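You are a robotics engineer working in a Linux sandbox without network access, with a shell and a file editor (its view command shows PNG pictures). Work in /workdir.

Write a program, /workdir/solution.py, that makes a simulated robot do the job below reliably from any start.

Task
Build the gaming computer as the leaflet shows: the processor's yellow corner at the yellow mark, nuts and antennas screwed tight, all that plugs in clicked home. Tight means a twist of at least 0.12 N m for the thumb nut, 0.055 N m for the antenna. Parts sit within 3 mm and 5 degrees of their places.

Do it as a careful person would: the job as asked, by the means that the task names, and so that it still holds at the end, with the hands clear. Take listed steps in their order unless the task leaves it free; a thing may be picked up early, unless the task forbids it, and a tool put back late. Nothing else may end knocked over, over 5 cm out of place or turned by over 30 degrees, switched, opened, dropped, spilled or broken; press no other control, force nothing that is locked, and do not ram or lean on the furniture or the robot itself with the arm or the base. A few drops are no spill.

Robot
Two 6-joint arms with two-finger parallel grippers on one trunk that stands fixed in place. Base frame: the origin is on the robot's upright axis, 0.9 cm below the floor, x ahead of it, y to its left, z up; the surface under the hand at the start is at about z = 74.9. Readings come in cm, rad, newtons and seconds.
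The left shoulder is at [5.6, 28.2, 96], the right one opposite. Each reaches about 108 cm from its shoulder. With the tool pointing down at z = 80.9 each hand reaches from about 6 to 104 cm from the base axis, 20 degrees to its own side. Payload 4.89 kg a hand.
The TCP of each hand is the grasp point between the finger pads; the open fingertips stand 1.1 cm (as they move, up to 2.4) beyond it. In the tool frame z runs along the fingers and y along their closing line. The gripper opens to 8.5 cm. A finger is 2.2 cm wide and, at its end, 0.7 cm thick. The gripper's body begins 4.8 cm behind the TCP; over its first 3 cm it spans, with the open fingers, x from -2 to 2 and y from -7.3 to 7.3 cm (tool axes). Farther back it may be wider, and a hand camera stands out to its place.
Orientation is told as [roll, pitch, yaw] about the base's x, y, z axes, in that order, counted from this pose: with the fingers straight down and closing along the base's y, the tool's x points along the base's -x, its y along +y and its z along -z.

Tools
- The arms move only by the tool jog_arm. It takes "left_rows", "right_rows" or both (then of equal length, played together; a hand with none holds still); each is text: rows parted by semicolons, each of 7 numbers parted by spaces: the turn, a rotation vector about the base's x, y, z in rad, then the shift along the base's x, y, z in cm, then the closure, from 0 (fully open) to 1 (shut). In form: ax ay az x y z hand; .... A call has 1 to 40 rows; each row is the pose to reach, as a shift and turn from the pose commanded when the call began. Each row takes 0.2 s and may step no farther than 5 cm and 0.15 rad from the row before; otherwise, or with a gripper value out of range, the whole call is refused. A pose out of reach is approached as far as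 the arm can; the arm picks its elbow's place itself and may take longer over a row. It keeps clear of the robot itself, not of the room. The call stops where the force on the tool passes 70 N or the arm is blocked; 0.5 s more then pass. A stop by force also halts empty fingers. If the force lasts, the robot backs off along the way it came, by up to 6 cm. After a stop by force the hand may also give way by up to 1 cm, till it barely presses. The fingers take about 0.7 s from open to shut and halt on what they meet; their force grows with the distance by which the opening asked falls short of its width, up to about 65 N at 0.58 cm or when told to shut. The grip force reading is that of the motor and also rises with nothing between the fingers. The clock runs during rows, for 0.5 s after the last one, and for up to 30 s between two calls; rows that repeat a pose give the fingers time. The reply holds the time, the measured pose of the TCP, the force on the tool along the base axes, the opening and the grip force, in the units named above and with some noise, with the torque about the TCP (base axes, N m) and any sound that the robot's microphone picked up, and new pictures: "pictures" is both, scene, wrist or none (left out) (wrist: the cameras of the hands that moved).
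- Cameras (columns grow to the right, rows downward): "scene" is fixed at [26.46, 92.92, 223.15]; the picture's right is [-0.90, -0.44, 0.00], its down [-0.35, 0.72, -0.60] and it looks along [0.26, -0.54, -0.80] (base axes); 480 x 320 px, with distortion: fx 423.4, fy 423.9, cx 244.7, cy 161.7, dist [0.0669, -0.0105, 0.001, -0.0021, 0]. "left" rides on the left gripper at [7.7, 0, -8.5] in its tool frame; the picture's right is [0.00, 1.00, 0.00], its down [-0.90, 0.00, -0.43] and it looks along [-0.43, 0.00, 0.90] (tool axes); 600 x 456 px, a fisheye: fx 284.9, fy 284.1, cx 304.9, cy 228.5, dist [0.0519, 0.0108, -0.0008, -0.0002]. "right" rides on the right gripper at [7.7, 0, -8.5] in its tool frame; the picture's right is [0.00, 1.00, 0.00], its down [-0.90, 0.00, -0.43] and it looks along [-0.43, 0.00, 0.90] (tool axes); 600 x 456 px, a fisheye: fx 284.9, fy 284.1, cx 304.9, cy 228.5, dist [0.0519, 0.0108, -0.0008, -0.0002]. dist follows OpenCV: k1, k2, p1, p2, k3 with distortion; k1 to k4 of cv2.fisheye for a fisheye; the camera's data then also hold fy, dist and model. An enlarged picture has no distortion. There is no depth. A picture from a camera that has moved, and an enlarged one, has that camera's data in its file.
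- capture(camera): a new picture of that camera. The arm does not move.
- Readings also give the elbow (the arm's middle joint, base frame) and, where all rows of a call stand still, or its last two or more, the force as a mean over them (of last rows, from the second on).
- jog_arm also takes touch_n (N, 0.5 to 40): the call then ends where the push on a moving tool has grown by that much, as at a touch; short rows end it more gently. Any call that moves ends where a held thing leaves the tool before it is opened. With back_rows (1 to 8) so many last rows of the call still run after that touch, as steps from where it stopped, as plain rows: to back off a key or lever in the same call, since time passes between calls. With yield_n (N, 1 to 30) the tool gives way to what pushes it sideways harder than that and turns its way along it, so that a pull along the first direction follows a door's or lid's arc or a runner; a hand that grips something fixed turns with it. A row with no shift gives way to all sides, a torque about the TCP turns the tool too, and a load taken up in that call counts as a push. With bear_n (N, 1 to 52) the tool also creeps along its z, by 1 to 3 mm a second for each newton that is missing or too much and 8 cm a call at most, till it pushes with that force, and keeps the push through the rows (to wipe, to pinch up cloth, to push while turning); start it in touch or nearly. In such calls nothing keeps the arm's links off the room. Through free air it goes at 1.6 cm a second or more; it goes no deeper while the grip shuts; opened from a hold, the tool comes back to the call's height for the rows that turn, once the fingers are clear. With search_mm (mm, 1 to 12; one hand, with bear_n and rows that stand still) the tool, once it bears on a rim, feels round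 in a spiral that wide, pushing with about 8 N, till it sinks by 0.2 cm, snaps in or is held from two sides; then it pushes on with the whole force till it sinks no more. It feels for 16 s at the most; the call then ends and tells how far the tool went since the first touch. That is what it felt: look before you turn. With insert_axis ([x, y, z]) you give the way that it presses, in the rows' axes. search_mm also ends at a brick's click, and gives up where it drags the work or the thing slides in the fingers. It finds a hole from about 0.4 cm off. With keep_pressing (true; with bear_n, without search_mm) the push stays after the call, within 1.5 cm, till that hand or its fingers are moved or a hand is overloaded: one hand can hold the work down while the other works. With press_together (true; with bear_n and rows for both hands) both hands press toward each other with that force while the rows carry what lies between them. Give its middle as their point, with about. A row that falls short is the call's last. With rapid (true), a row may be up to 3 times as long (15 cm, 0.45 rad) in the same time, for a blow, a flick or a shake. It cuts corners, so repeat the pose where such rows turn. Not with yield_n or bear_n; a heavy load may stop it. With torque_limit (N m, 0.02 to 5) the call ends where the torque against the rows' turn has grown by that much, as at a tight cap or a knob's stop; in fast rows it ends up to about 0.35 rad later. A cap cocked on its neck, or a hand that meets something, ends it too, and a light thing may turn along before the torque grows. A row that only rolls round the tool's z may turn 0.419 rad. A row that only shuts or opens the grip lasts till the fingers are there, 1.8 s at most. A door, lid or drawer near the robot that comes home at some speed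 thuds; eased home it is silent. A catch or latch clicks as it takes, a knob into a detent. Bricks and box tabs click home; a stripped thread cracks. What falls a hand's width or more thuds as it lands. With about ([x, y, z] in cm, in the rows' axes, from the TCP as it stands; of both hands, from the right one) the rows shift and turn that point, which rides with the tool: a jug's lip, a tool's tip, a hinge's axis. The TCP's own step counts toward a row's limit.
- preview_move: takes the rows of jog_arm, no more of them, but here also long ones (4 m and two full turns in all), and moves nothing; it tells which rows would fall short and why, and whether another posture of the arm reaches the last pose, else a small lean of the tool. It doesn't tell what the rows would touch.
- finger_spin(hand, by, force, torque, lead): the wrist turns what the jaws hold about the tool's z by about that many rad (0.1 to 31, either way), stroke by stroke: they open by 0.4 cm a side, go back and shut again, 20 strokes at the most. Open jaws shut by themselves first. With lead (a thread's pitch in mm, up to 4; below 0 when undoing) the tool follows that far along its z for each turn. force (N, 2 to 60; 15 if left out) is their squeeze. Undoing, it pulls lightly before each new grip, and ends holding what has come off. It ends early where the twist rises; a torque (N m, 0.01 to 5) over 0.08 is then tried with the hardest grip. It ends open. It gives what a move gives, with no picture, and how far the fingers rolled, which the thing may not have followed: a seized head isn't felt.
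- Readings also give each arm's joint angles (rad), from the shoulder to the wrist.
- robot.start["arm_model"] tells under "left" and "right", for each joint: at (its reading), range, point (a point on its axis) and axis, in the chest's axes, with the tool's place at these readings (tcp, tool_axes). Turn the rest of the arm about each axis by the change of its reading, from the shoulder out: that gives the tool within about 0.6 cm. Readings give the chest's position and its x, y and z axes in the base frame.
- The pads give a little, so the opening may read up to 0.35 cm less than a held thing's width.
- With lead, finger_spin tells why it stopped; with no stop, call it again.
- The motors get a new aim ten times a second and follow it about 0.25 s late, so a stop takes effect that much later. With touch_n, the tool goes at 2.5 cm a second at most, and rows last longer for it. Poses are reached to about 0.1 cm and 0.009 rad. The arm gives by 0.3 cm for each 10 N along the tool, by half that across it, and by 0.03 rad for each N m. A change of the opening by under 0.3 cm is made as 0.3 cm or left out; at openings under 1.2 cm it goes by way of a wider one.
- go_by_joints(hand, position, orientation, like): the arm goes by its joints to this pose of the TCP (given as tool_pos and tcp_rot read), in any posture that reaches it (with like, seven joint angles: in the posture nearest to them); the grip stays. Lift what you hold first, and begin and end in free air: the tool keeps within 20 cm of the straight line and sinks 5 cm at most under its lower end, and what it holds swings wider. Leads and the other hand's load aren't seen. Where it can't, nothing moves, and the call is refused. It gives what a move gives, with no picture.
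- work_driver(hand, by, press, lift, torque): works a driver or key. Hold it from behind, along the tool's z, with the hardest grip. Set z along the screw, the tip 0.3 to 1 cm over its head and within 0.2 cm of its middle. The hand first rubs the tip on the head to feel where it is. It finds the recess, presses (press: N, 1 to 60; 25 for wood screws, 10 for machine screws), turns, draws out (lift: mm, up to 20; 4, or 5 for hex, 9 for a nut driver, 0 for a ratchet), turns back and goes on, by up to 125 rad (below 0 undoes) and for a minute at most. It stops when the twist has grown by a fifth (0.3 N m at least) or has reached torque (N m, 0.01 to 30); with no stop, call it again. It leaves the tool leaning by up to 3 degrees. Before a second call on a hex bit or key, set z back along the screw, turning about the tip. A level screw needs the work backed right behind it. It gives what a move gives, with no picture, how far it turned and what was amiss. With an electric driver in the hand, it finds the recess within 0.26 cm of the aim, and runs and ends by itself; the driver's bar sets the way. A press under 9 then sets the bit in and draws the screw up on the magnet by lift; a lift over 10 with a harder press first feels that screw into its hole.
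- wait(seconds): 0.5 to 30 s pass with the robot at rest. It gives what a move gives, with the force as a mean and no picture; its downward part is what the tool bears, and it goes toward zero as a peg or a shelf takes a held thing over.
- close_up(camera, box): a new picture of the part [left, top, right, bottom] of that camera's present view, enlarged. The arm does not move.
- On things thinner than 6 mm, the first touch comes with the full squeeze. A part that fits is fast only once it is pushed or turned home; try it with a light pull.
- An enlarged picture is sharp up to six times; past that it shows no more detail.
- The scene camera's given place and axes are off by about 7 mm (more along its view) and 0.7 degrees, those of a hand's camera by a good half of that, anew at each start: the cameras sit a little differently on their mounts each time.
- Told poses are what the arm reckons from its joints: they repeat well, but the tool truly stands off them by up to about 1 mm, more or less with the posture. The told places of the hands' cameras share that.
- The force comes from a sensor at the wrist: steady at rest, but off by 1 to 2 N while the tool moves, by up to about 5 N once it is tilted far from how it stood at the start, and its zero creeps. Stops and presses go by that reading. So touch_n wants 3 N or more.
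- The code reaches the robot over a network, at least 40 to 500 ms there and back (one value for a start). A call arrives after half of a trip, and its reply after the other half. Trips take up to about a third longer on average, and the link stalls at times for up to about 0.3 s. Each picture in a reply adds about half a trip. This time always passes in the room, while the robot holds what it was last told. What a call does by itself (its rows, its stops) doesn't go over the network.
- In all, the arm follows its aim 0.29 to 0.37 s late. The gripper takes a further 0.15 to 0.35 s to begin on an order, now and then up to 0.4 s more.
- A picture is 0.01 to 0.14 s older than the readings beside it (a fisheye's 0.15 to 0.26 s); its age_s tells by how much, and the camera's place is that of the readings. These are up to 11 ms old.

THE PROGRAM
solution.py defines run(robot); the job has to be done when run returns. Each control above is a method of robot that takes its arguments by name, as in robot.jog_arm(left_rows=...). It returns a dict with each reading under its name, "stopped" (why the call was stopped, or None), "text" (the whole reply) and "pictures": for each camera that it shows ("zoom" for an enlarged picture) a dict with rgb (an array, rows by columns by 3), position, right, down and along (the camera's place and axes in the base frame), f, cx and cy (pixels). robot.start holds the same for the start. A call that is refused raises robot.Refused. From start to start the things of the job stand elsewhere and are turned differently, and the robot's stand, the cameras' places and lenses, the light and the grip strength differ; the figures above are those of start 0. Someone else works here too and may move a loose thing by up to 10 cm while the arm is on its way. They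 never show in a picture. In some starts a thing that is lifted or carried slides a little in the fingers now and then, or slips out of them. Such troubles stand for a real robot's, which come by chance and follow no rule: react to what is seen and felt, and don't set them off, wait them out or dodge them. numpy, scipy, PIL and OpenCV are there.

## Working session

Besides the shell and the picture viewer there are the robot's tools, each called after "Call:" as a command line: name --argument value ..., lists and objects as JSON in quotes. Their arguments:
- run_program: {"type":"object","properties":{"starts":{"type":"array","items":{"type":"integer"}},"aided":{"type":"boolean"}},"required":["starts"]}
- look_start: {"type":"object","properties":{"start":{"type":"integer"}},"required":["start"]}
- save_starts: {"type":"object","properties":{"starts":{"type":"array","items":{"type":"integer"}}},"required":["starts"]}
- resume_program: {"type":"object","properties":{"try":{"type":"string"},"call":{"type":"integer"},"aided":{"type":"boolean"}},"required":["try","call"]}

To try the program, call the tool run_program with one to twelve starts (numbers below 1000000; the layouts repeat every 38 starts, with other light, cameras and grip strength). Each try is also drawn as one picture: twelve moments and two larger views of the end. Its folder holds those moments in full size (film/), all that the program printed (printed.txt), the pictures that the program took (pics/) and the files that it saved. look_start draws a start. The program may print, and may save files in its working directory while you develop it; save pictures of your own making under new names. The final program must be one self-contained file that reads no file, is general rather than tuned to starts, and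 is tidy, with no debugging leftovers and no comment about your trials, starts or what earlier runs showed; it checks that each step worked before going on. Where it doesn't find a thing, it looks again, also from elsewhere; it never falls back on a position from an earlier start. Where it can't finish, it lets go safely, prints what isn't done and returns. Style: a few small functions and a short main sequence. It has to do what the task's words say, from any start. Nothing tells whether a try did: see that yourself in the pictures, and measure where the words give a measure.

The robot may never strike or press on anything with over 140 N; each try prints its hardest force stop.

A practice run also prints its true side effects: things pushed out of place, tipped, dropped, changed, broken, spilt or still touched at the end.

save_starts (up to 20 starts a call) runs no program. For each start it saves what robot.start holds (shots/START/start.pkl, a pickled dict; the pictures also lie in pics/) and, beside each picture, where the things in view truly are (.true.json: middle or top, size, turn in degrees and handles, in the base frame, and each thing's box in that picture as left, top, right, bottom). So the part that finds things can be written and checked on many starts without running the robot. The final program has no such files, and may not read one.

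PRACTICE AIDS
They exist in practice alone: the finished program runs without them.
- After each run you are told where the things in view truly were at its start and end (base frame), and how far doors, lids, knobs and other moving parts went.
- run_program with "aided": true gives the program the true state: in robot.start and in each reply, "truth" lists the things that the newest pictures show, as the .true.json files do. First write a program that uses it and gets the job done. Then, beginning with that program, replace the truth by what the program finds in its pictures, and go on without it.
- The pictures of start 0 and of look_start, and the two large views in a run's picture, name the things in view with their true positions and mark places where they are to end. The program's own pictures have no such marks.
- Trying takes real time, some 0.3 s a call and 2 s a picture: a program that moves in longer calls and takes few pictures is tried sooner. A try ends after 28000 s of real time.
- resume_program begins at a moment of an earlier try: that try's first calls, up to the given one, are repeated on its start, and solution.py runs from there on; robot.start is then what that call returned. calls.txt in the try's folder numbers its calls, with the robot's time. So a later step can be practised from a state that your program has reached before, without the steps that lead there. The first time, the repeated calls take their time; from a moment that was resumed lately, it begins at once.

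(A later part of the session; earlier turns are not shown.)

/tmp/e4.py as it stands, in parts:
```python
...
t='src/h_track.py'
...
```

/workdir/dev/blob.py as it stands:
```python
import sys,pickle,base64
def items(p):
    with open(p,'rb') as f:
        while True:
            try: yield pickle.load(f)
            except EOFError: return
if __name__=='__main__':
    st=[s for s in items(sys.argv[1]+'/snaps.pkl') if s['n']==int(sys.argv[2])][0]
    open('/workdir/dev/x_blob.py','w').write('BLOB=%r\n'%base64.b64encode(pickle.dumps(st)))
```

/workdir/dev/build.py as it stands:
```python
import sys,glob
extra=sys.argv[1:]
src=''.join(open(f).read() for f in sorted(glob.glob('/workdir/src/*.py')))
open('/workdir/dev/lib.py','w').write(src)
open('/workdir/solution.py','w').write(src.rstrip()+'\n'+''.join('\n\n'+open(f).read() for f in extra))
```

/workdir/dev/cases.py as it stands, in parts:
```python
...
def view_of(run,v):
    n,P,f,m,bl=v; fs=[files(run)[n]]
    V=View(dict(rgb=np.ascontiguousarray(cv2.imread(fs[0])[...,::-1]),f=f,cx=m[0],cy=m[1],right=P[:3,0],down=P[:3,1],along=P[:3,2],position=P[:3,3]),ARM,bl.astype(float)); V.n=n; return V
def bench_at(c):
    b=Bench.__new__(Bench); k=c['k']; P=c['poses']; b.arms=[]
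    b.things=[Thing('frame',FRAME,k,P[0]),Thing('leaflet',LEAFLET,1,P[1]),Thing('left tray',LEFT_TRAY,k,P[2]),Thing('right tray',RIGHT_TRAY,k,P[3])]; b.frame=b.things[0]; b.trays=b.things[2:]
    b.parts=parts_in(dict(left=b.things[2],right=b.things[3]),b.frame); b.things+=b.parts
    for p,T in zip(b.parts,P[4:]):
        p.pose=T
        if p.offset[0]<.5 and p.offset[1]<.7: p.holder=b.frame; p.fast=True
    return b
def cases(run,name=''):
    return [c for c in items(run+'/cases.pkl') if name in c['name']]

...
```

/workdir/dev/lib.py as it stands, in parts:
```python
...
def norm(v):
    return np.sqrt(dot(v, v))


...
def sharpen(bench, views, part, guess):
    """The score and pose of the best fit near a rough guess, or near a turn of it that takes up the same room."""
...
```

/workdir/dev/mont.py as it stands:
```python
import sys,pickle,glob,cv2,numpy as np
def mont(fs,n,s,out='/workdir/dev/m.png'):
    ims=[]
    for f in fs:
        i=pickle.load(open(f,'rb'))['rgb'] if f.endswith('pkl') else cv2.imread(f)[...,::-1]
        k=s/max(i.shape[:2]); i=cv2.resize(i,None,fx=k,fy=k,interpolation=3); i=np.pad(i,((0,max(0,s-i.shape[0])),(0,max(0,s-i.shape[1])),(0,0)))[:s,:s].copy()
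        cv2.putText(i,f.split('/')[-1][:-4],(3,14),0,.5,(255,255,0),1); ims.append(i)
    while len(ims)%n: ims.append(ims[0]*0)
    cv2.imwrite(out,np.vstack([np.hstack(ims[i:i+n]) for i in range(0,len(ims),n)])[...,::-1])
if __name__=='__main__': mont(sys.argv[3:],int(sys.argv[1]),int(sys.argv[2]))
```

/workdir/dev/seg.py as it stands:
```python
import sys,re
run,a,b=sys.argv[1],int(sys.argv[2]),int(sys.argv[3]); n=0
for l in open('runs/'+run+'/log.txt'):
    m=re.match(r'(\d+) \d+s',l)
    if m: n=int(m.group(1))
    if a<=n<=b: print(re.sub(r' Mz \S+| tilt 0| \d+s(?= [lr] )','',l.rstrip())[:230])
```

```bash
cd /workdir; cat dev/x_dbg.py dev/cases.py dev/after.py dev/loc.py
```

```text
import pickle,re,time,types,traceback
np.set_printoptions(precision=2,suppress=True,linewidth=220)
CAP=3200; N=[0]; TRUTH=[]; CASES=[]
def log(*a):
    s=re.sub(r'\s+',' ',' '.join(map(str,a))).replace('[ ','[').replace(' ]',']')
    with open('log.txt','a') as f: print(re.sub(r'(?<![\d.])0\.(?=\d)','.',s),file=f)
def true_off(thing,place):
    c=apply(place,thing.middle); L=[t for t in TRUTH if thing.name.split()[-1] in t['name'] and 'centre' in t]
    if not L: return ''
    t=min(L,key=lambda t:norm(c-t['centre'])); return 'TRUE %s tilt %s'%((t['centre']-c).round(2),t.get('tilt'))
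def overlay(bench,views,thing,place,tag):
  for i,v in enumerate(views):
    im=np.ascontiguousarray(v.rgb[...,::-1]); P=inv(v.pose)@place; blockers=np.concatenate([o.solids for o in bench.things if o is not thing])
    try:
        px,tn,*_=edge_rows(v,thing.shape,np.concatenate([blockers,v.blockers]),P,[P])
        for p,t in zip(px,tn): cv2.line(im,tuple(np.rint((p-2*t)*16).astype(int).tolist()),tuple(np.rint((p+2*t)*16).astype(int).tolist()),(255,0,255),1,8,4)
    except Exception as e: pass
    cv2.imwrite('%s%04d%s_%s.jpg'%(tag,N[0],'abc'[i]*(len(views)>1),thing.name.split()[-1]),im)
def wrap(f):
    old=globals()[f.__name__[1:]]; globals()[f.__name__[1:]]=functools.wraps(old)(lambda *a,**k:f(old,*a,**k))
SC=[]
@wrap
def _placed(old,*a,**k):
    r=old(*a,**k); SC.append('%.2f'%r[1]); return r
@wrap
def _judged(old,*a,**k):
    r=old(*a,**k); SC[-1]+='/%.2f'%r[0]; return r
def record(bench,views,thing,sigma,axes,**k):
    with open('cases.pkl','ab') as f: pickle.dump(dict(n=N[0],views=[(v.n,v.pose,v.focal,v.middle,v.blockers.astype('f4')) for v in views],name=thing.name,poses=[t.pose for t in bench.things],k=bench.frame.scale,sigma=sigma,axes=axes,truth=[t for t in TRUTH if thing.name.split()[-1] in t['name']],**k),f)
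def moved(thing,A,B): return apply(B,thing.middle)-apply(A,thing.middle),np.degrees(rotvec(B@inv(A))).round(1),true_off(thing,B)
@wrap
def _watch(old,bench,views,thing,sigma,*a,**k):
    T=thing.pose; SC.clear(); record(bench,views,thing,sigma,None,kind='watch')
    try: old(bench,views,thing,sigma,*a,**k)
    finally:
        log('watch',thing.name,*SC,*moved(thing,T,thing.pose))
        if thing.lost or thing is not bench.frame: overlay(bench,views[-1:],thing,thing.pose,'w')
@wrap
def _in_grip(old,bench,arm,view,guess,doubt):
    SC.clear(); record(bench,[view],arm.load,doubt*np.array([1,.1,1,.05,.25,.05]),arm.pads,kind='grip',guess=guess); r=old(bench,arm,view,guess,doubt)
    log('in_grip',*SC,*moved(arm.load,guess,r[1])); overlay(bench,[view],arm.load,r[1],'w'); return r
SV=[]
@wrap
def _side_view(old,bench,arm):
    SV[:]=[old(bench,arm)]; record(bench,SV,arm.load,None,arm.pads,kind='side'); return SV[0]
@wrap
def _seen_from_aside(old,bench,arm):
    SC.clear(); SV.clear(); p=arm.load; P=p.pose
    try: P=old(bench,arm); return P
    finally: log('aside',*SC,*moved(p,p.pose,P)); overlay(bench,SV,p,P,'a')
@wrap
def _spot(old,bench,views,part,middle,radius):
    record(bench,views,part,None,None,kind='spot',middle=middle); return old(bench,views,part,middle,radius)
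@wrap
def _sharpen(old,bench,views,part,guess):
    SC.clear(); record(bench,views,part,None,None,kind='sharpen',guess=guess); r=old(bench,views,part,guess); log('sharpen',*SC,apply(r[1],part.middle),'up',r[1][2,:3],true_off(part,r[1])); overlay(bench,views,part,r[1],'s'); return r
@wrap
def _adjust(old,b,*a):
    SC.clear(); old(b,*a); log('adjust',*SC,'k %.4f'%b.frame.scale,true_off(b.frame,b.frame.pose))
@wrap
def _perform(old,b,p,M):
    M=list(M)
    if M: m=min(M,key=lambda m:m.cost); log('plan',m.arm.side,m.skill.__name__,'%.1f'%m.cost,'' if m.grip is None else 'z %s w %.2f'%(m.grip.tool[:3,2],m.grip.width))
    old(b,p,M)
@wrap
def _stroke(old,arm,part,grip,tools,squeeze):
    r=old(arm,part,grip,tools,squeeze); log('stroke %.3f'%r,'sq %.2f'%squeeze,len(tools)); return r
_seated=Part.seated.fget
def seated(p): log('offset',np.array(p.offset),p.fast); return _seated(p)
Part.seated=property(seated)
_jog=Arm.jog
def jog(a,tools,**k):
    r=_jog(a,tools,**k); e=(a.tool-tools[-1])[:3,3]
    with open('miss.txt','a') as f: print(N[0],a.side,int(bool(k)),int(bool(r)),*e.round(3),*rotvec(a.tool@inv(tools[-1])).round(4),file=f)
    if norm(e)>.13 and not r and 'bear_n' not in k: log('miss',e)
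    return r
Arm.jog=jog
@wrap
def _advance(old,b,p):
    if not any(a.load for a in b.arms): snap(b)
    try: old(b,p)
    except (Trouble,b.robot.Refused) as e: log('TROUBLE',N[0],p.name,e); raise
@wrap
def _install(old,b,p):
    if not p.fast: log('=====',p.name,N[0]); old(b,p)
_look=Bench.look
def look(b,*a,**k):
    v=_look(b,*a,**k); v.n=N[0]; return v
Bench.look=look
_press=Arm.press
def press(a,*x,**k):
    _press(a,*x,**k)
    if a.load: log('height',np.array(a.load.offset))
Arm.press=press
class Spy:
    def __init__(s,r): s.r=r; s.start=r.start; s.Refused=r.Refused
    def __getattr__(s,n):
        def f(**k):
            r=getattr(s.r,n)(**k); N[0]+=1
            if r.get('clock',0)>CAP: raise RuntimeError('clock cap')
            if 'truth' in r: TRUTH[:]=r['truth'] if isinstance(r['truth'],list) else r['truth']['things']
            if n not in('close_up','preview_move'):
                sd=k.get('hand') or ('left' if 'left_rows' in k else 'right')
                ex={a[-11:]:b for a,b in r.items() if not re.match('left|right|chest|clock|text|pictures|truth|stopped',a)}
                st=(r['stopped'] or '').replace('the force on the tool changed by as much as was asked','touch').split('; the commanded')[0].replace('stopped in ','')
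                log(N[0],'%.0fs'%r['clock'],sd[0],k.get(sd+'_rows','').count(';')+1,*['%s=%s'%x for x in k.items() if 'rows' not in x[0] and x[0] not in('hand','insert_axis')],np.array(r[sd+'_tool_pos']),'F',np.array(r[sd+'_force']),'Mz',r[sd+'_wrist_torque'][2],'w',r[sd+'_gripper_width'],r[sd+'_finger_force'],st[:250],ex or '',*[l for l in r['text'].split('\n') if not re.match('left|right|chest|clock|stopped|heard|the (left|right) tool went',l)])
            return r
        return f
def snap(b):
    sp=b.robot; st=dict(start={k:v for k,v in sp.start.items() if k not in('truth','text','arm_model')},n=N[0],k=b.frame.scale,lens=[a.lens for a in b.arms],op=[a.opening for a in b.arms],aim=[a.aim for a in b.arms],poses=[t.pose for t in b.things],lk=b.things[1].scale,
       parts=[(p.fast,p.lost,p.strayed,b.things.index(p.holder) if p.holder in b.things else None) for p in b.parts])
    st['start']['pictures']={k:{a:(c.shape if a=='rgb' else c) for a,c in v.items()} for k,v in st['start']['pictures'].items()}
    with open('snaps.pkl','ab') as f: pickle.dump(st,f)
    log('snap',N[0])
B=[]
@wrap
def _look_around(old,b):
    B.append(b)
    if 'STATE' not in globals(): return old(b)
    st=STATE; k=st['k']; P=st['poses']
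    b.things=[Thing('frame',FRAME,k,P[0]),Thing('leaflet',LEAFLET,st['lk'],P[1]),Thing('left tray',LEFT_TRAY,k,P[2]),Thing('right tray',RIGHT_TRAY,k,P[3])]; b.frame=b.things[0]; b.trays=b.things[2:]
    b.parts=parts_in(dict(left=b.things[2],right=b.things[3]),b.frame); b.things+=b.parts
    for p,T,(d,l,sy,h) in zip(b.parts,P[4:],st['parts']): p.pose,p.fast,p.lost,p.strayed,p.holder=T,d,l,sy,None if h is None else b.things[h]
    for a,l,o,m in zip(b.arms,st['lens'],st['op'],st['aim']): a.lens,a.opening,a.aim,a.tool,a.width=l,o,m,m,o
@wrap
def _run(old,robot):
    sp=Spy(robot)
    if 'BLOB' in globals():
        import base64; st=globals()['STATE']=pickle.loads(base64.b64decode(BLOB)); sp.start=st['start']; N[0]=st['n']
        for v in sp.start['pictures'].values(): v['rgb']=np.zeros(v['rgb'],np.uint8)
    try: old(sp)
    except Exception: log('CRASH',traceback.format_exc()); print(traceback.format_exc()[-700:])
import sys,os,glob,json,pickle,types
sys.path.insert(0,'/workdir/dev')
from lib import *
from blob import items
np.set_printoptions(precision=3,suppress=True,linewidth=200)
ARM=types.SimpleNamespace(lens=np.eye(4))
@functools.lru_cache(None)
def files(run):
    ns=[int(l.split()[0]) for l in open(run+'/calls.txt') if 'close_up' in l]; fs=sorted(glob.glob(run+'/pics/*zoom.png'),key=lambda f:int(f.split('/')[-1].split('_')[0]))
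    return dict(zip(ns[::-1],fs[::-1])) if 'resum' in run else dict(zip(ns,fs))
def view_of(run,v):
    n,P,f,m,bl=v; fs=[files(run)[n]]
    V=View(dict(rgb=np.ascontiguousarray(cv2.imread(fs[0])[...,::-1]),f=f,cx=m[0],cy=m[1],right=P[:3,0],down=P[:3,1],along=P[:3,2],position=P[:3,3]),ARM,bl.astype(float)); V.n=n; return V
def bench_at(c):
    b=Bench.__new__(Bench); k=c['k']; P=c['poses']; b.arms=[]
    b.things=[Thing('frame',FRAME,k,P[0]),Thing('leaflet',LEAFLET,1,P[1]),Thing('left tray',LEFT_TRAY,k,P[2]),Thing('right tray',RIGHT_TRAY,k,P[3])]; b.frame=b.things[0]; b.trays=b.things[2:]
    b.parts=parts_in(dict(left=b.things[2],right=b.things[3]),b.frame); b.things+=b.parts
    for p,T in zip(b.parts,P[4:]):
        p.pose=T
        if p.offset[0]<.5 and p.offset[1]<.7: p.holder=b.frame; p.fast=True
    return b
def cases(run,name=''):
    return [c for c in items(run+'/cases.pkl') if name in c['name']]

@functools.lru_cache(None)
def lens_of(run): return next(items(run+'/snaps.pkl'))['lens']
@functools.lru_cache(None)
def sides(run):
    S={}
    for l in open(run+'/log.txt'):
        w=l.split()
        if w[0].isdigit() and w[1].endswith('s'): S[int(w[0])]=w[2]
    return S
def view_at(run,n):
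    j=json.load(open(files(run)[n][:-3]+'json')); S=sides(run); sd=S[max(k for k in S if k<n)]
    return view_of(run,(n,camera_pose(j)@lens_of(run)[sd=='r'],j['f'],(j['cx'],j['cy']),carry(camera_pose(j)@inv(from_axes(Y,[-.9,0,-.43],[-.43,0,.9],[7.7,0,-8.5])),gripper(8.5))))

def snap_bench(run,n):
    st=[s for s in items(run+'/snaps.pkl') if s['n']<=n][-1]; b=bench_at(st)
    for v in st['start']['pictures'].values(): v['rgb']=np.zeros(v['rgb'],np.uint8)
    b.robot=types.SimpleNamespace(start=st['start']); b.arms=[Arm(b.robot,'left'),Arm(b.robot,'right')]
    for p,(d,l,sy,h) in zip(b.parts,st['parts']): p.fast,p.lost,p.strayed,p.holder=d,l,sy,None if h is None else b.things[h]
    for a,l,o,m in zip(b.arms,st['lens'],st['op'],st['aim']): a.lens,a.opening,a.aim,a.tool,a.width=l,o,m,m,o
    return b
# overlay of the located part before its first plan after a drop (or of the first looks): run:partword[:which]
import sys,re,glob
from mont import mont
fs=[]
for arg in sys.argv[3:]:
    run,word,*w=arg.split(':'); run='runs/'+run.replace('_','_start'); on=d=False; n=0; S=[]
    for l in open(run+'/log.txt'):
        m=re.match(r'(\d+) \d+s',l)
        if m: n=int(m.group(1))
        if l.startswith('====='):
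            if d: break
            on=word in l
        if on and 'slipped' in l and not d: d=n
        if d and l.startswith('plan'): break
    F=[f for f in sorted(glob.glob(run+'/s[0-9]*.jpg')) if d<int(re.search(r'/s(\d+)',f).group(1))<=n+1]
    fs+=[F[int(i)] for i in (w or [-1])]
mont(fs,int(sys.argv[1]),int(sys.argv[2]))
# replays recorded sharpen calls (from the log) 
from cases import *
import lib,re
np.set_printoptions(precision=2)
SC=[]; _j=lib.judged
def j(*a,**k): r=_j(*a,**k); SC.append('%.2f'%r[0]); return r
lib.judged=j
def sharpens(run):
    n=0; name=None; S=list(items(run+'/snaps.pkl'))
    for l in open(run+'/log.txt'):
        m=re.match(r'(\d+) \d+s',l)
        if m: n=int(m.group(1))
        if l.startswith('====='): name=' '.join(l.split()[1:-1])
        if l.startswith('sharpen'):
            ns=[k for k in files(run) if k<=n+1][-2:]; st=[s for s in S if s['n']<=n][-1]; b=bench_at(st); v=[np.array(x.split(),float) for x in re.findall(r'\[(.*?)\]',l)]
            yield n,b,[p for p in b.parts if p.name==name][0],ns,v[0]+v[2] if len(v)>2 else v[0]
if __name__=='__main__':
  for run in sys.argv[3:]:
    for n,b,p,ns,true in [x for x in sharpens(run) if sys.argv[1] in x[2].name][:int(sys.argv[2])]:
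        V=[view_at(run,k) for k in ns]; SC.clear()
        for v in V: v.blockers=np.concatenate([v.blockers]+[o.solids for o in b.parts if norm(o.tint-p.tint)<.25 and o is not p])
        v=V[0]; d=v.pose[:3,:3]@np.r_[(300-v.middle)/v.focal,1]; mid=v.pose[:3,3]+d*(b.frame.pose[2,3]+2-v.pose[2,3])/d[2]
        s,P=sharpen(b,V,p,spot(b,V,p,mid,13)); print(run[-2:],n,p.name[-6:],*SC,'up',P[2,:3],'yaw %.0f'%np.degrees(np.arctan2(P[1,0],P[0,0])),'err %.2f'%norm(apply(P,p.middle)-true),'off %.0f'%norm(mid-true),flush=True)
```

```bash
cd /workdir; cat > dev/cl.py <<'E'
from cases import *
np.set_printoptions(precision=1)
for run in sys.argv[1:]:
    last=None;k=0
    for c in cases(run):
        if c['kind']=='spot':
            k=k+1 if last==c['name'] else 0; last=c['name']
            if k>1: continue
            T=[t for t in c['truth'] if 'centre' in t]
            b=bench_at(c); p=[p for p in b.parts if p.name==c['name']][0]
            others=[o.centre for o in b.parts if o is not p]
            T=[t for t in T if min(norm(np.array(others)-t['centre']))>1]
            print(run[5:],c['n'],c['name'],c['middle'],[(np.array(t['centre'])-c['middle']+2*Z,t.get('tilt')) for t in T])
E
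cd dev; cd ..; python dev/cl.py runs/023_start* 2>&1 | sed 's/array//g' | cut -c1-170
```

```text
023_start0 39 processor [81.3  9.9 76.9] [(([1. , 1.3, 2.8]), 0)]
023_start0 106 first thumb nut [81.4 14.9 77. ] [(([0. , 1.8, 5.7]), 0)]
023_start0 213 first fan [84.1  9.9 76.9] [(([2.2, 4.4, 4.6]), 115)]
023_start0 222 first fan [81.  16.  76.9] [(([ 5.3, -1.7,  4.6]), 115)]
023_start0 295 second memory stick [80.3 -1.4 76.9] [(([ -0.2, -10.6,   4.1]), 90)]
023_start0 309 second memory stick [ 80.1 -12.   76.9] [(([ 0. , -0. ,  4.1]), 90)]
023_start0 400 graphics card [ 93.1 -34.9  76.9] [(([ 7.3, 13.7,  1.2]), 90)]
023_start0 409 graphics card [ 96.  -32.   76.9] [(([ 4.4, 10.8,  1.2]), 90)]
023_start0 544 purple drive [ 79.4 -26.6  77. ] [(([ -0.7, -15. ,   7.2]), 0)]
023_start0 552 purple drive [ 81. -32.  77.] [(([-2.3, -9.6,  7.2]), 0)]
023_start10 39 processor [78.4 14.1 77. ] [(([-2.5, 10.3,  0.9]), 155)]
023_start10 59 processor [78.4 14.2 77. ] []
023_start10 196 first thumb nut [77.  19.1 77. ] [(([-0.4,  1.9,  5.9]), 0)]
023_start10 307 first fan [81. 15. 77.] [(([ 0.1, -0.1,  7. ]), 0)]
023_start10 316 first fan [81. 16. 77.] [(([ 0.1, -1.1,  7. ]), 0)]
023_start10 392 power module [ 75.8 -11.3  77. ] [(([  3.6, -14.1,   1.5]), 90)]
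023_start10 400 power module [ 81. -16.  77.] [(([-1.6, -9.4,  1.5]), 90)]
023_start10 485 graphics card [ 94.6 -22.2  77. ] [(([11.3, -0.9,  1.2]), 90)]
023_start10 503 graphics card [104.7 -19.8  77. ] [(([0.9, 0. , 1.2]), 90)]
023_start10 673 purple drive [ 81.9 -15.6  77. ] [(([  0.1, -15.2,   4.4]), 61)]
023_start10 716 flash key [85.7 -2.6 77. ] []
023_start10 725 flash key [81.  0. 77.] []
023_start13 39 processor [84.   6.3 76.6] [(([-4.6, 16.2,  2.2]), 58)]
023_start13 49 processor [81.   0.  76.6] [(([-1.6, 22.5,  2.2]), 58)]
023_start13 124 cooler [83.   5.1 76.6] [(([-6.1, 12.1,  2.1]), 0)]
023_start13 133 cooler [81.   0.  76.6] [(([-4.1, 17.2,  2.1]), 0)]
023_start13 180 first fan [88.4 -3.4 76.6] [(([-0.8, 11.9,  1.9]), 180)]
023_start17 39 processor [78.9 26.4 75.2] [(([-10.6,  11.7,   2.1]), 55)]
023_start17 48 processor [81.  32.  75.2] [(([-12.7,   6.1,   2.1]), 55)]
023_start17 122 cooler [86.  12.8 75.3] [(([-7.5,  8.6,  2.4]), 0)]
023_start17 165 first fan [90.7  4.2 75.2] [(([-1.2,  6.9,  6.7]), 0)]
023_start17 175 first fan [96.   0.  75.2] [(([-6.5, 11.1,  6.7]), 0)]
023_start17 252 second memory stick [80.7 -0.1 75.2] [(([ 2. , -9.9,  0.4]), 90)]
023_start17 272 second memory stick [ 82.6 -10.   75.2] [(([0.1, 0. , 0.4]), 90)]
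023_start17 351 graphics card [ 98.3 -31.6  75.2] [(([10.2,  3.7,  1.2]), 90)]
023_start17 369 graphics card [108.3 -24.5  75.2] [(([ 1. , -0.3,  1.2]), 90)]
023_start17 465 purple drive [ 88.8 -32.6  75.2] [(([ 1.5, -9.8,  5.1]), 0)]
023_start17 518 flash key [ 80.3 -19.6  75.2] []
023_start18 39 processor [70.  13.5 75.7] [(([3.1, 9.1, 1.2]), 10)]
023_start18 85 cooler [92.7  3.3 75.7] [(([-0. ,  0.1,  4.7]), 0)]
023_start18 94 cooler [96.   0.  75.7] [(([-3.3,  3.4,  4.7]), 0)]
023_start18 138 heat sink [87.6 10.8 75.7] [(([-3.1, 15.7,  1.2]), 180)]
023_start18 146 heat sink [81.  16.  75.7] [(([ 3.5, 10.5,  1.2]), 180)]
023_start18 209 second memory stick [ 83.8 -15.6  75.7] [(([ -1.1, -11.7,   2.5]), 0)]
023_start18 217 second memory stick [ 81.  -16.   75.7] [(([  1.7, -11.3,   2.5]), 0)]
023_start18 254 graphics card [ 96.9 -30.1  75.7] [(([0. , 0.1, 4. ]), 0)]
023_start18 300 orange drive [ 77.9 -10.6  75.7] []
023_start18 308 orange drive [ 81.  -16.   75.7] []
023_start18 381 first antenna [101.4  10.2  75.7] [(([ 3.2, 18.7,  0.7]), 90)]
023_start18 389 first antenna [96.  16.  75.7] [(([ 8.6, 12.9,  0.7]), 90)]
023_start21 39 processor [79.5 10.7 76.6] [(([2. , 6.1, 1.1]), 0)]
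023_start21 126 processor [79.1 10.8 76.6] [(([-1.8,  0.1,  0.2]), 180)]
023_start21 223 cooler [85.3 -3.  76.6] []
023_start21 281 heat sink [85.5 12.5 76.6] []
023_start21 339 sound card [ 82.1 -36.   76.6] []
023_start21 347 sound card [ 81.  -32.   76.6] []
023_start21 426 graphics card [ 86.9 -39.   76.6] []
023_start21 495 purple drive [ 86.2 -30.9  76.6] []
023_start23 39 processor [70.9 34.8 76.9] [(([-3.6,  6.3,  1.4]), 0)]
023_start23 58 processor [75.3 19.5 76.9] [(([-0.4,  0.3,  0.3]), 0)]
023_start23 156 cooler [73.3 26.4 76.9] [(([-1.6,  4.7,  2.1]), 0)]
023_start23 200 heat sink [80.  39.7 76.9] [(([-1.1,  2.6,  1.2]), 0)]
023_start23 244 second memory stick [81.  -8.7 76.9] [(([ 1.1, -6. ,  2.1]), 78)]
023_start23 253 second memory stick [ 81.  -16.   76.9] [(([1.1, 1.3, 2.1]), 78)]
023_start23 347 graphics card [ 99.7 -32.2  76.9] [(([ 3.3, 14.3,  1.2]), 90)]
023_start23 365 graphics card [101.4 -14.8  76.9] [(([-0.4,  0.3,  1.2]), 90)]
023_start24 39 processor [80.5 27.6 75.3] [(([-0.9,  4.6,  1.3]), 0)]
023_start24 107 first thumb nut [ 77.4 -14.8  75.3] [(([ 1.2, -1.1,  6.7]), 83)]
023_start24 139 first thumb nut [ 72.4 -10.7  75.3] [(([-6.1,  2.6,  0.7]), 83)]
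023_start24 247 first fan [88.8  6.1 75.3] [(([2.6, 5.5, 1.5]), 8)]
023_start24 256 first fan [96.   0.  75.3] [(([-4.6, 11.6,  1.5]), 8)]
023_start24 401 second memory stick [ 77.  -22.3  75.3] [(([-3.1, -3.8,  3. ]), 82)]
023_start24 422 second memory stick [ 73.9 -26.1  75.3] [(([-0.7, -3.7,  2.4]), 85)]
023_start24 504 graphics card [ 83.  -50.3  75.3] [(([ 6.9, -5.6,  1.1]), 90)]
023_start24 774 teal drive [ 88.4 -30.6  75.3] []
023_start24 826 first antenna [94.2 14.9 75.3] [(([ 3.1, 10. ,  4.7]), 0)]
023_start24 831 first antenna [96.  16.  75.3] [(([1.3, 8.9, 4.7]), 0)]
023_start6 39 processor [78.7 44.4 75.5] [(([-6.2,  6.1,  1.3]), 0)]
023_start6 83 cooler [95.8 15.7 75.4] [(([-1.2,  3.3,  4.1]), 8)]
023_start6 126 heat sink [92.6 25.  75.4] [(([-2. ,  8.8,  1.5]), 21)]
023_start6 170 power module [ 88.9 -10.4  75.4] [(([ -1.9, -11.4,   2.9]), 90)]
023_start6 215 graphics card [102.6 -13.4  75.4] [(([4.2, 5.8, 1.8]), 75)]
023_start6 236 graphics card [106.8  -7.6  75.4] [(([0.6, 0.1, 1.2]), 90)]
023_start6 400 orange drive [78.7  8.2 75.4] []
023_start6 405 orange drive [81.  16.  75.4] []
023_start9 39 processor [76.9 19.5 75.7] [(([-2.8, 16.5,  1.3]), 167)]
023_start9 47 processor [81.  16.  75.7] [(([-6.9, 20. ,  1.3]), 167)]
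023_start9 192 first thumb nut [71.3  3.2 75.7] [(([ 4.3, 11.2,  2.3]), 0)]
023_start9 327 first fan [84.6 15.6 75.7] [(([4.2, 6.9, 1.3]), 0)]
023_start9 381 second memory stick [85.8 -3.2 75.7] [(([ -2.8, -12.9,   1.7]), 92)]
023_start9 391 second memory stick [81.   0.  75.7] [(([  2. , -16.1,   1.7]), 92)]
023_start9 504 graphics card [ 92.5 -26.   75.7] [(([ 5.3, -3.7,  3.7]), 6)]
023_start9 513 graphics card [ 96.  -32.   75.7] [(([1.8, 2.3, 3.7]), 6)]
023_start9 597 teal drive [ 91.1 -24.4  75.7] []
023_start9 639 first antenna [74.3 11.5 75.8] [(([8.2, 8.9, 4.7]), 0)]
023_start9 647 first antenna [81.  16.  75.8] [(([1.5, 4.4, 4.7]), 0)]
```

```bash
cd /workdir; for d in runs/01[4-9]_* runs/02[0-2]_*; do [ -f $d/log.txt ] && grep -n -B2 "slipped" $d/log.txt | grep -v "^--" | cut -c1-220 | sed "s|^|${d#runs/} |"; done | grep -v "snap\|watch\|miss\|in_grip" | grep "slipped\|left\b" | cut -c1-200 | head -60
```

```text
018_start19 55-53 110s l 7 [73.47 35.63 81.31] F [0. -.6 -.6] Mz -.01 w 4.06 .1 row 7 (left hand): the held thing left the tool 
018_start19 56:TROUBLE 53 cooler it slipped out of the fingers
019_start14 235-198 605s l 7 [68.22 63.73 82.01] F [.3 .9 -.1] Mz .02 w .0 30.2 row 6 (left hand): the held thing left the tool 
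019_start14 236:TROUBLE 198 second thumb nut it slipped out of the fingers
019_start22 54-55 111s l 7 [70.07 35.01 81.77] F [0. -.8 -.4] Mz -.02 w 4.23 .0 row 7 (left hand): the held thing left the tool 
019_start22 55:TROUBLE 55 cooler it slipped out of the fingers
019_start23 506-393 1102s r 30 [54.69 -1.96 94.09] F [.2 -.9 3.8] Mz -.17 w .0 42.2 row 30 (right hand): the held thing left the tool {'heard': 'thud'}
019_start23 507:TROUBLE 393 second memory stick it slipped out of the fingers
019_start24 90-82 175s l 15 [83.96 7.76 86.11] F [.1 1. -.5] Mz -.02 w .0 64.5 row 7 (left hand): the held thing left the tool 
019_start24 91:TROUBLE 82 first thumb nut it slipped out of the fingers
020_start0 92:TROUBLE 80 first thumb nut it slipped out of the fingers
020_start17 61:TROUBLE 57 cooler it slipped out of the fingers
020_start18 32:TROUBLE 34 processor it slipped out of the fingers
020_start21 30:TROUBLE 34 processor it slipped out of the fingers
020_start22 89:TROUBLE 80 first thumb nut it slipped out of the fingers
020_start23 29:TROUBLE 34 processor it slipped out of the fingers
020_start23 167-143 474s r 28 [76.09 3.17 91.56] F [-1.5 -.3 .2] Mz .01 w .0 39.8 row 28 (right hand): the held thing left the tool {'heard': 'thud'}
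020_start23 168:TROUBLE 143 first memory stick it slipped out of the fingers
020_start25 30:TROUBLE 34 processor it slipped out of the fingers
020_start5 88:TROUBLE 80 first fan it slipped out of the fingers
020_start7 59:TROUBLE 57 cooler it slipped out of the fingers
020_start9 89:TROUBLE 80 first thumb nut it slipped out of the fingers
021_start16 27-33 92s l 16 [85.58 9.7 88.87] F [.1 -.5 .1] Mz .01 w 2.75 .0 row 16 (left hand): the held thing left the tool {'heard': 'thud'}
021_start16 28:TROUBLE 33 processor it slipped out of the fingers
021_start16 79-79 278s l 13 [69.39 -2.21 89.01] F [.5 2.3 -.3] Mz -.12 w 3.49 .2 row 8 (left hand): the held thing left the tool 
021_start16 80:TROUBLE 79 processor it slipped out of the fingers
022_start11 27-33 84s l 19 [69.29 34.62 84.37] F [.2 .2 -.3] Mz .01 w 2.28 .1 row 5 (left hand): the held thing left the tool 
022_start11 28:TROUBLE 33 processor it slipped out of the fingers
022_start11 244-203 576s l 7 [72.57 42.55 82.05] F [.2 0. -.3] Mz .02 w .0 33.4 row 6 (left hand): the held thing left the tool 
022_start11 245:TROUBLE 203 second thumb nut it slipped out of the fingers
022_start14 27-33 91s l 17 [67.83 51.09 85.7] F [.2 .2 .1] Mz .01 w 2.23 .1 row 7 (left hand): the held thing left the tool 
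022_start14 28:TROUBLE 33 processor it slipped out of the fingers
022_start14 126-121 477s l 7 [63.18 54.45 78.69] F [.5 .1 -.1] Mz .0 w 2.44 .1 row 6 (left hand): the held thing left the tool 
022_start14 127:TROUBLE 121 processor it slipped out of the fingers
022_start17 27-32 79s l 7 [64.34 39.74 79.2] F [.1 -1.1 -.3] Mz -.01 w 2.52 .2 row 5 (left hand): the held thing left the tool 
022_start17 28:TROUBLE 32 processor it slipped out of the fingers
022_start7 812-627 1640s l 35 [74.85 36.18 95.08] F [-.3 -.4 -2.6] Mz -.07 w 3.89 2.0 row 6 (left hand): the held thing left the tool 
022_start7 813:TROUBLE 627 orange drive it slipped out of the fingers
```

```bash
cd /workdir; python dev/build.py dev/x_dbg.py >/dev/null; cat > dev/sh.py <<'E'
from cases import *
import multiprocessing as mp,time
np.set_printoptions(precision=2)
cv2.setNumThreads(1)
def truth_of(c,b,p):
    others=np.array([o.centre for o in b.parts if o is not p])
    T=[t for t in c['truth'] if 'centre' in t and min(norm(others-t['centre']))>1]
    return T[0] if T else None
def do(a):
    run,i=a; c=cases(run)[i]; b=bench_at(c); p=[p for p in b.parts if p.name==c['name']][0]; V=[view_of(run,v) for v in c['views']]
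    t0=time.time(); s,P=sharpen(b,V,p,c['guess']); t=truth_of(c,b,p)
    return dict(run=run,i=i,n=c['n'],name=c['name'],s=s,P=P,t=t,dt=time.time()-t0)
if __name__=='__main__':
    J=[(run,i) for run in sys.argv[1:] for i,c in enumerate(cases(run)) if c['kind']=='sharpen' and 'graphics' not in c['name']]
    print(len(J),flush=True)
    with mp.Pool(2) as P: R=P.map(do,J,1)
    pickle.dump(R,open('dev/sh.pkl','wb')); print(sum(r['dt'] for r in R))
E
OMP_NUM_THREADS=1 OPENBLAS_NUM_THREADS=1 timeout 3000 python dev/sh.py runs/023_start* > dev/sh.out 2>&1 &
sleep 5; cat dev/sh.out
```

```text
385
```

View /workdir/runs/022_start7/a0357_stick.jpg

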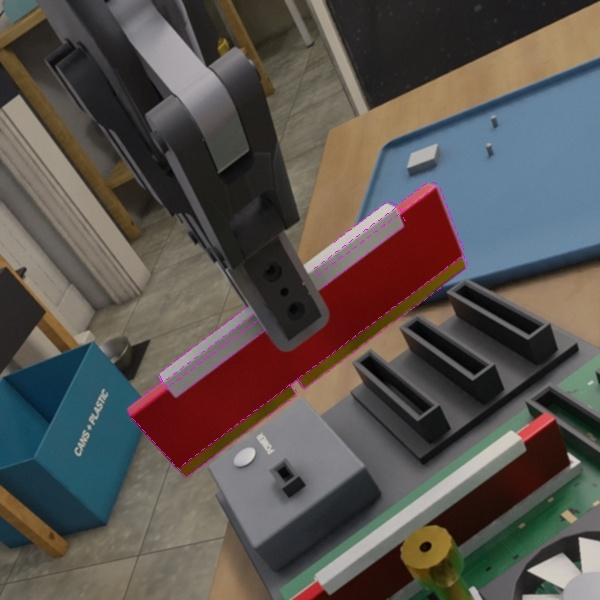

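```bash
cd /workdir; python -c "
import cv2
im=cv2.imread('runs/022_start7/a0357_stick.jpg')[290:430,250:420]; cv2.imwrite('dev/m.png',cv2.resize(im,None,fx=4,fy=4,interpolation=cv2.INTER_CUBIC))"
```

```text
(no output)
```

View /workdir/dev/m.png

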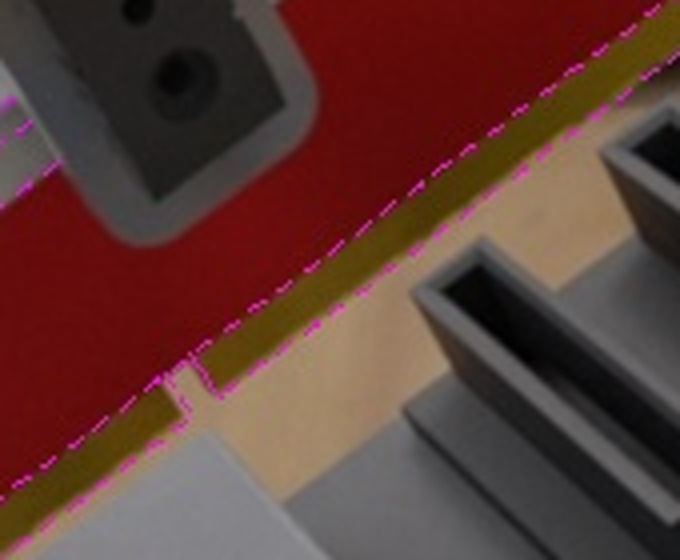

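```bash
cd /workdir; python dev/mont.py 4 400 $(ls runs/023_start*/s*_drive.jpg | shuf -n 4 --random-source=solution.py) $(ls runs/02[23]_start*/a*_drive.jpg | shuf -n 4 --random-source=solution.py); ls runs/02[0-3]_start*/a*_drive.jpg
```

```text
runs/021_start7/a0631_drive.jpg
runs/023_start0/a0583_drive.jpg
runs/023_start0/a0599_drive.jpg
runs/023_start0/a0615_drive.jpg
runs/023_start0/a0631_drive.jpg
runs/023_start0/a0667_drive.jpg
runs/023_start0/a0681_drive.jpg
runs/023_start0/a0718_drive.jpg
runs/023_start0/a0755_drive.jpg
runs/023_start0/a0792_drive.jpg
runs/023_start0/a0829_drive.jpg
runs/023_start21/a0549_drive.jpg
runs/023_start21/a0591_drive.jpg
runs/023_start21/a0633_drive.jpg
runs/023_start21/a0675_drive.jpg
runs/023_start21/a0716_drive.jpg
runs/023_start21/a0758_drive.jpg
runs/023_start21/a0800_drive.jpg
runs/023_start21/a0842_drive.jpg
runs/023_start21/a0884_drive.jpg
runs/023_start21/a0926_drive.jpg
runs/023_start21/a0968_drive.jpg
runs/023_start21/a0974_drive.jpg
runs/023_start21/a0980_drive.jpg
runs/023_start21/a1022_drive.jpg
runs/023_start21/a1064_drive.jpg
runs/023_start21/a1106_drive.jpg
runs/023_start21/a1148_drive.jpg
runs/023_start21/a1190_drive.jpg
runs/023_start6/a0454_drive.jpg
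runs/023_start6/a0495_drive.jpg
runs/023_start6/a0537_drive.jpg
runs/023_start6/a0579_drive.jpg
runs/023_start6/a0621_drive.jpg
runs/023_start6/a0662_drive.jpg
runs/023_start6/a0704_drive.jpg
runs/023_start6/a0746_drive.jpg
runs/023_start6/a0787_drive.jpg
runs/023_start6/a0829_drive.jpg
runs/023_start6/a0870_drive.jpg
runs/023_start6/a0911_drive.jpg
runs/023_start6/a0953_drive.jpg
runs/023_start6/a0994_drive.jpg
runs/023_start6/a1036_drive.jpg
runs/023_start6/a1077_drive.jpg
runs/023_start6/a1119_drive.jpg
runs/023_start6/a1161_drive.jpg
runs/023_start6/a1202_drive.jpg
runs/023_start6/a1208_drive.jpg
runs/023_start6/a1249_drive.jpg
runs/023_start6/a1290_drive.jpg
runs/023_start6/a1296_drive.jpg
```

View /workdir/dev/m.png

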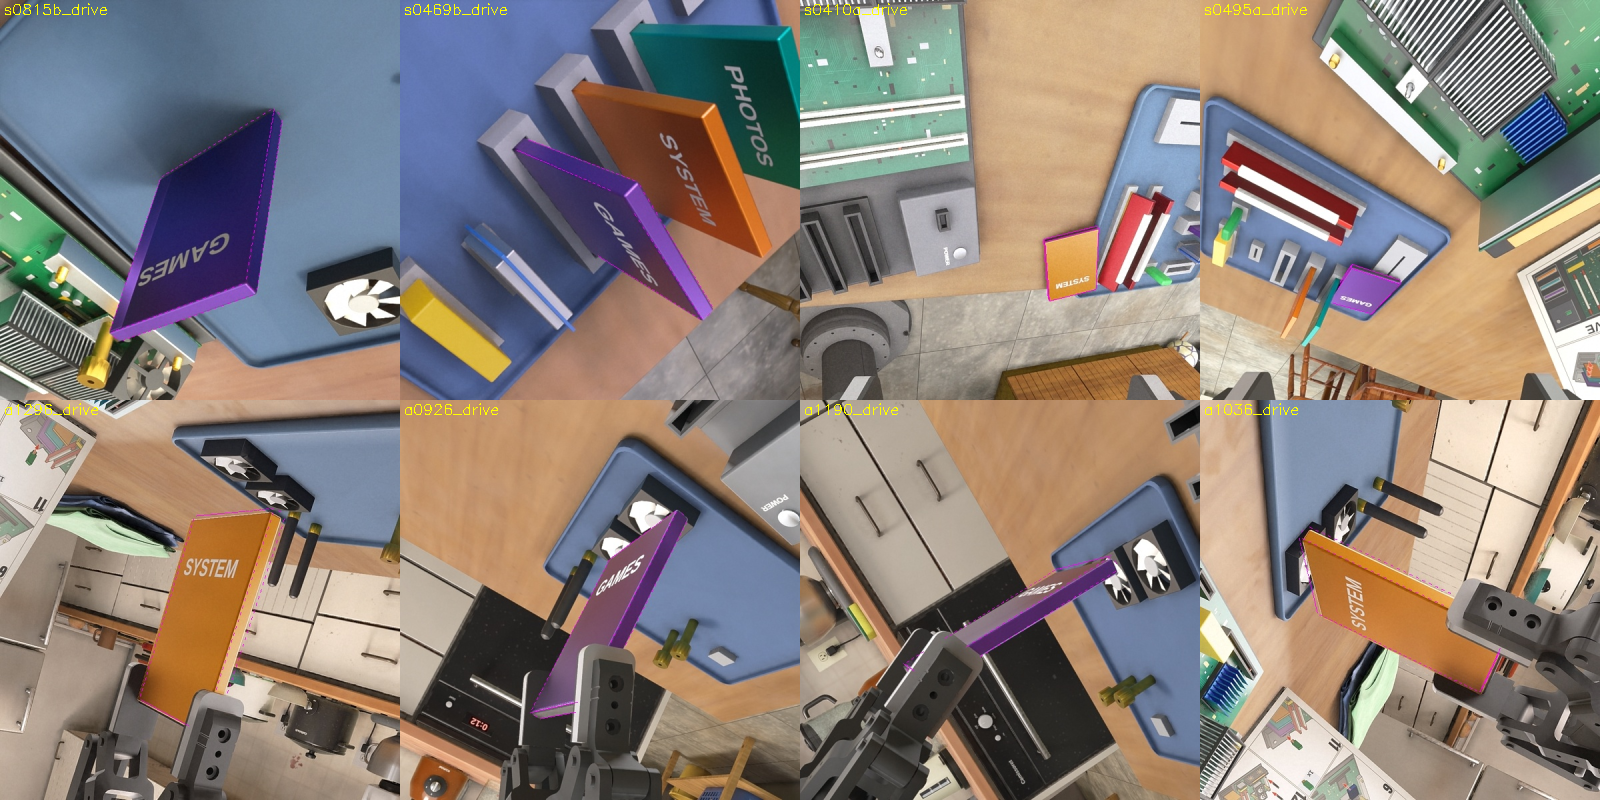

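```bash
cd /workdir; python dev/mont.py 3 500 $(ls runs/023_start13/s*_fan.jpg | tail -2) $(ls runs/023_start9/s*_fan.jpg | tail -2) $(ls runs/023_start0/s*_fan.jpg | sed -n 3,4p); cat dev/sh.out; python dev/seg.py 023_start13 180 215 | cut -c1-200
```

```text
385
181 r 18 [42.03 -51.98 112.] F [1. -.6 .4] w 8.51 .2
182 l 20 [84.89 11.58 88.48] F [.9 -1.2 1.] w 5.91 .0
183 l 2 [84.89 11.59 88.51] F [.9 -1.2 1.] w 8.51 .0
185 l 25 [85.67 10.52 88.88] F [.3 -.3 -.3] w 8.51 .1
sharpen .54/1.02 .54/1.01 .53/1.00 .54/1.02 .53/1.01 .53/1.02 .58/1.06 .58/1.05 .58/1.06 .58/1.06 .53/1.01 .53/1.01 .55/1.03 .55/1.03 .55/1.03 .55/1.04 [87.6 8.6 76.58] up [-.01 .01 1.] TRUE [-0. -.1 
offset [11.99 -4.65 .54] False
snap 186
plan left mount 1.7 z [.38 0. -.92] w 4.95
187 l 18 [88.33 9.17 88.68] F [.2 -1.2 -.4] w 5.63 .0
watch first fan .70/1.23 [.02 -.02 -.01] [-.4 .1 0.] TRUE [-.02 -.08 -.07] tilt 180
189 l 4 [88.34 9.16 81.41] F [.3 -1.4 0.] w 5.63 .2
watch first fan .73/1.25 [.02 -.01 -.04] [.1 -.4 -.1] TRUE [-.03 -.07 -.03] tilt 180
191 l 2 [88.31 9.08 79.78] F [.6 -1.4 .4] w 5.63 .1
192 l 5 touch_n=4 [88.31 9.09 78.58] F [.2 -1.4 .2] w 5.63 .0
193 l 2 [88.31 9.08 78.59] F [.2 -1.4 .2] w 4.96 46.1
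194 l 7 [88.39 9.13 81.51] F [.9 -1.2 -.3] w 4.96 45.4
195 l 23 [88.51 -4.15 90.51] F [.9 -1.3 .9] w 4.96 45.5
watch frame .39/.73 [-.01 -.01 .03] [0. 0. 0.] TRUE [-0. -.03 -.41]
in_grip .59/1.05 [.01 -.1 .01] [-.2 .1 -0.] TRUE [.01 .03 .05] tilt 179
198 l 4 [88.45 -4.12 85.05] F [1.6 -1.2 .8] w 4.96 45.4
watch frame .37/.59 [.03 .02 -0.] [0. 0. 0.] TRUE [-.04 -.05 -.4]
watch cooler .53/.84 .48/.79 [-.03 .03 0.] [0. 0. -.1] TRUE [.01 -.01 -.01]
in_grip .43/.86 [-0. .03 -.02] [-0. -0. -.1] TRUE [-.05 .06 .02] tilt 180
201 l 3 [88.45 -4.12 84.36] F [1.1 -.7 1.] w 4.96 45.5
202 l 2 [88.56 -4.06 84.02] F [1.3 -.9 .7] w 4.96 45.4
203 l 6 bear_n=5.7 [88.5 -4.1 83.37] F [1.5 -1.3 .8] w 4.96 45.7
height [.01 .03 0.]
204 l 36 bear_n=5.7 [88.47 -4.07 83.3] F [.7 -1.7 6.1] w 4.96 45.4
height [.03 -.04 .01]
205 l 6 bear_n=22 [88.48 -4.06 83.28] F [1.6 -4.1 22.] w 4.96 45.8
height [.03 -.06 .01]
206 l 6 bear_n=37 [88.5 -4.07 83.24] F [1.4 -2.9 36.6] w 4.96 45.8
height [.04 -.11 .02]
207 l 6 bear_n=52 [88.48 -4.06 83.22] F [2.7 -3.8 52.2] w 4.96 45.8
height [.04 -.13 .02]
208 l 6 bear_n=1.5 [88.53 -4.1 83.25] F [2. -3.7 2.2] w 4.96 45.4
height [.05 -.09 0.]
209 l 2 [88.48 -4. 83.13] F [1.1 -1. .5] w 5.63 .0
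miss [-.05 .1 -.12]
210 l 3 [88.54 -4.04 84.72] F [.6 -1.5 0.] w 5.63 .0
miss [.01 .06 -.12]
211 l 2 [88.5 -4.02 86.22] F [1.3 -1.4 .5] w 5.63 .0
miss [-.03 .08 -.12]
watch frame .39/.69 [-.01 .01 .01] [0. 0. -0.] TRUE [-.02 -.05 -.41]
watch first fan .60/1.12 .63/1.12 [.02 .04 -.03] [.5 .3 .1] TRUE [-0. .07 .05] tilt 180
offset [.05 -.03 .01] False
snap 213
214 l 25 [41.94 52.06 111.86] F [.9 -.6 -.5] w 5.63 .1
miss [-.06 .06 -.14]
215 r 24 [88.17 -3.29 91.52] F [.4 -.2 1.2] w .0 36.6
watch frame .46/.97 [-.01 .01 -.07] [0. 0. 0.] TRUE [-.01 -.06 -.34]
```

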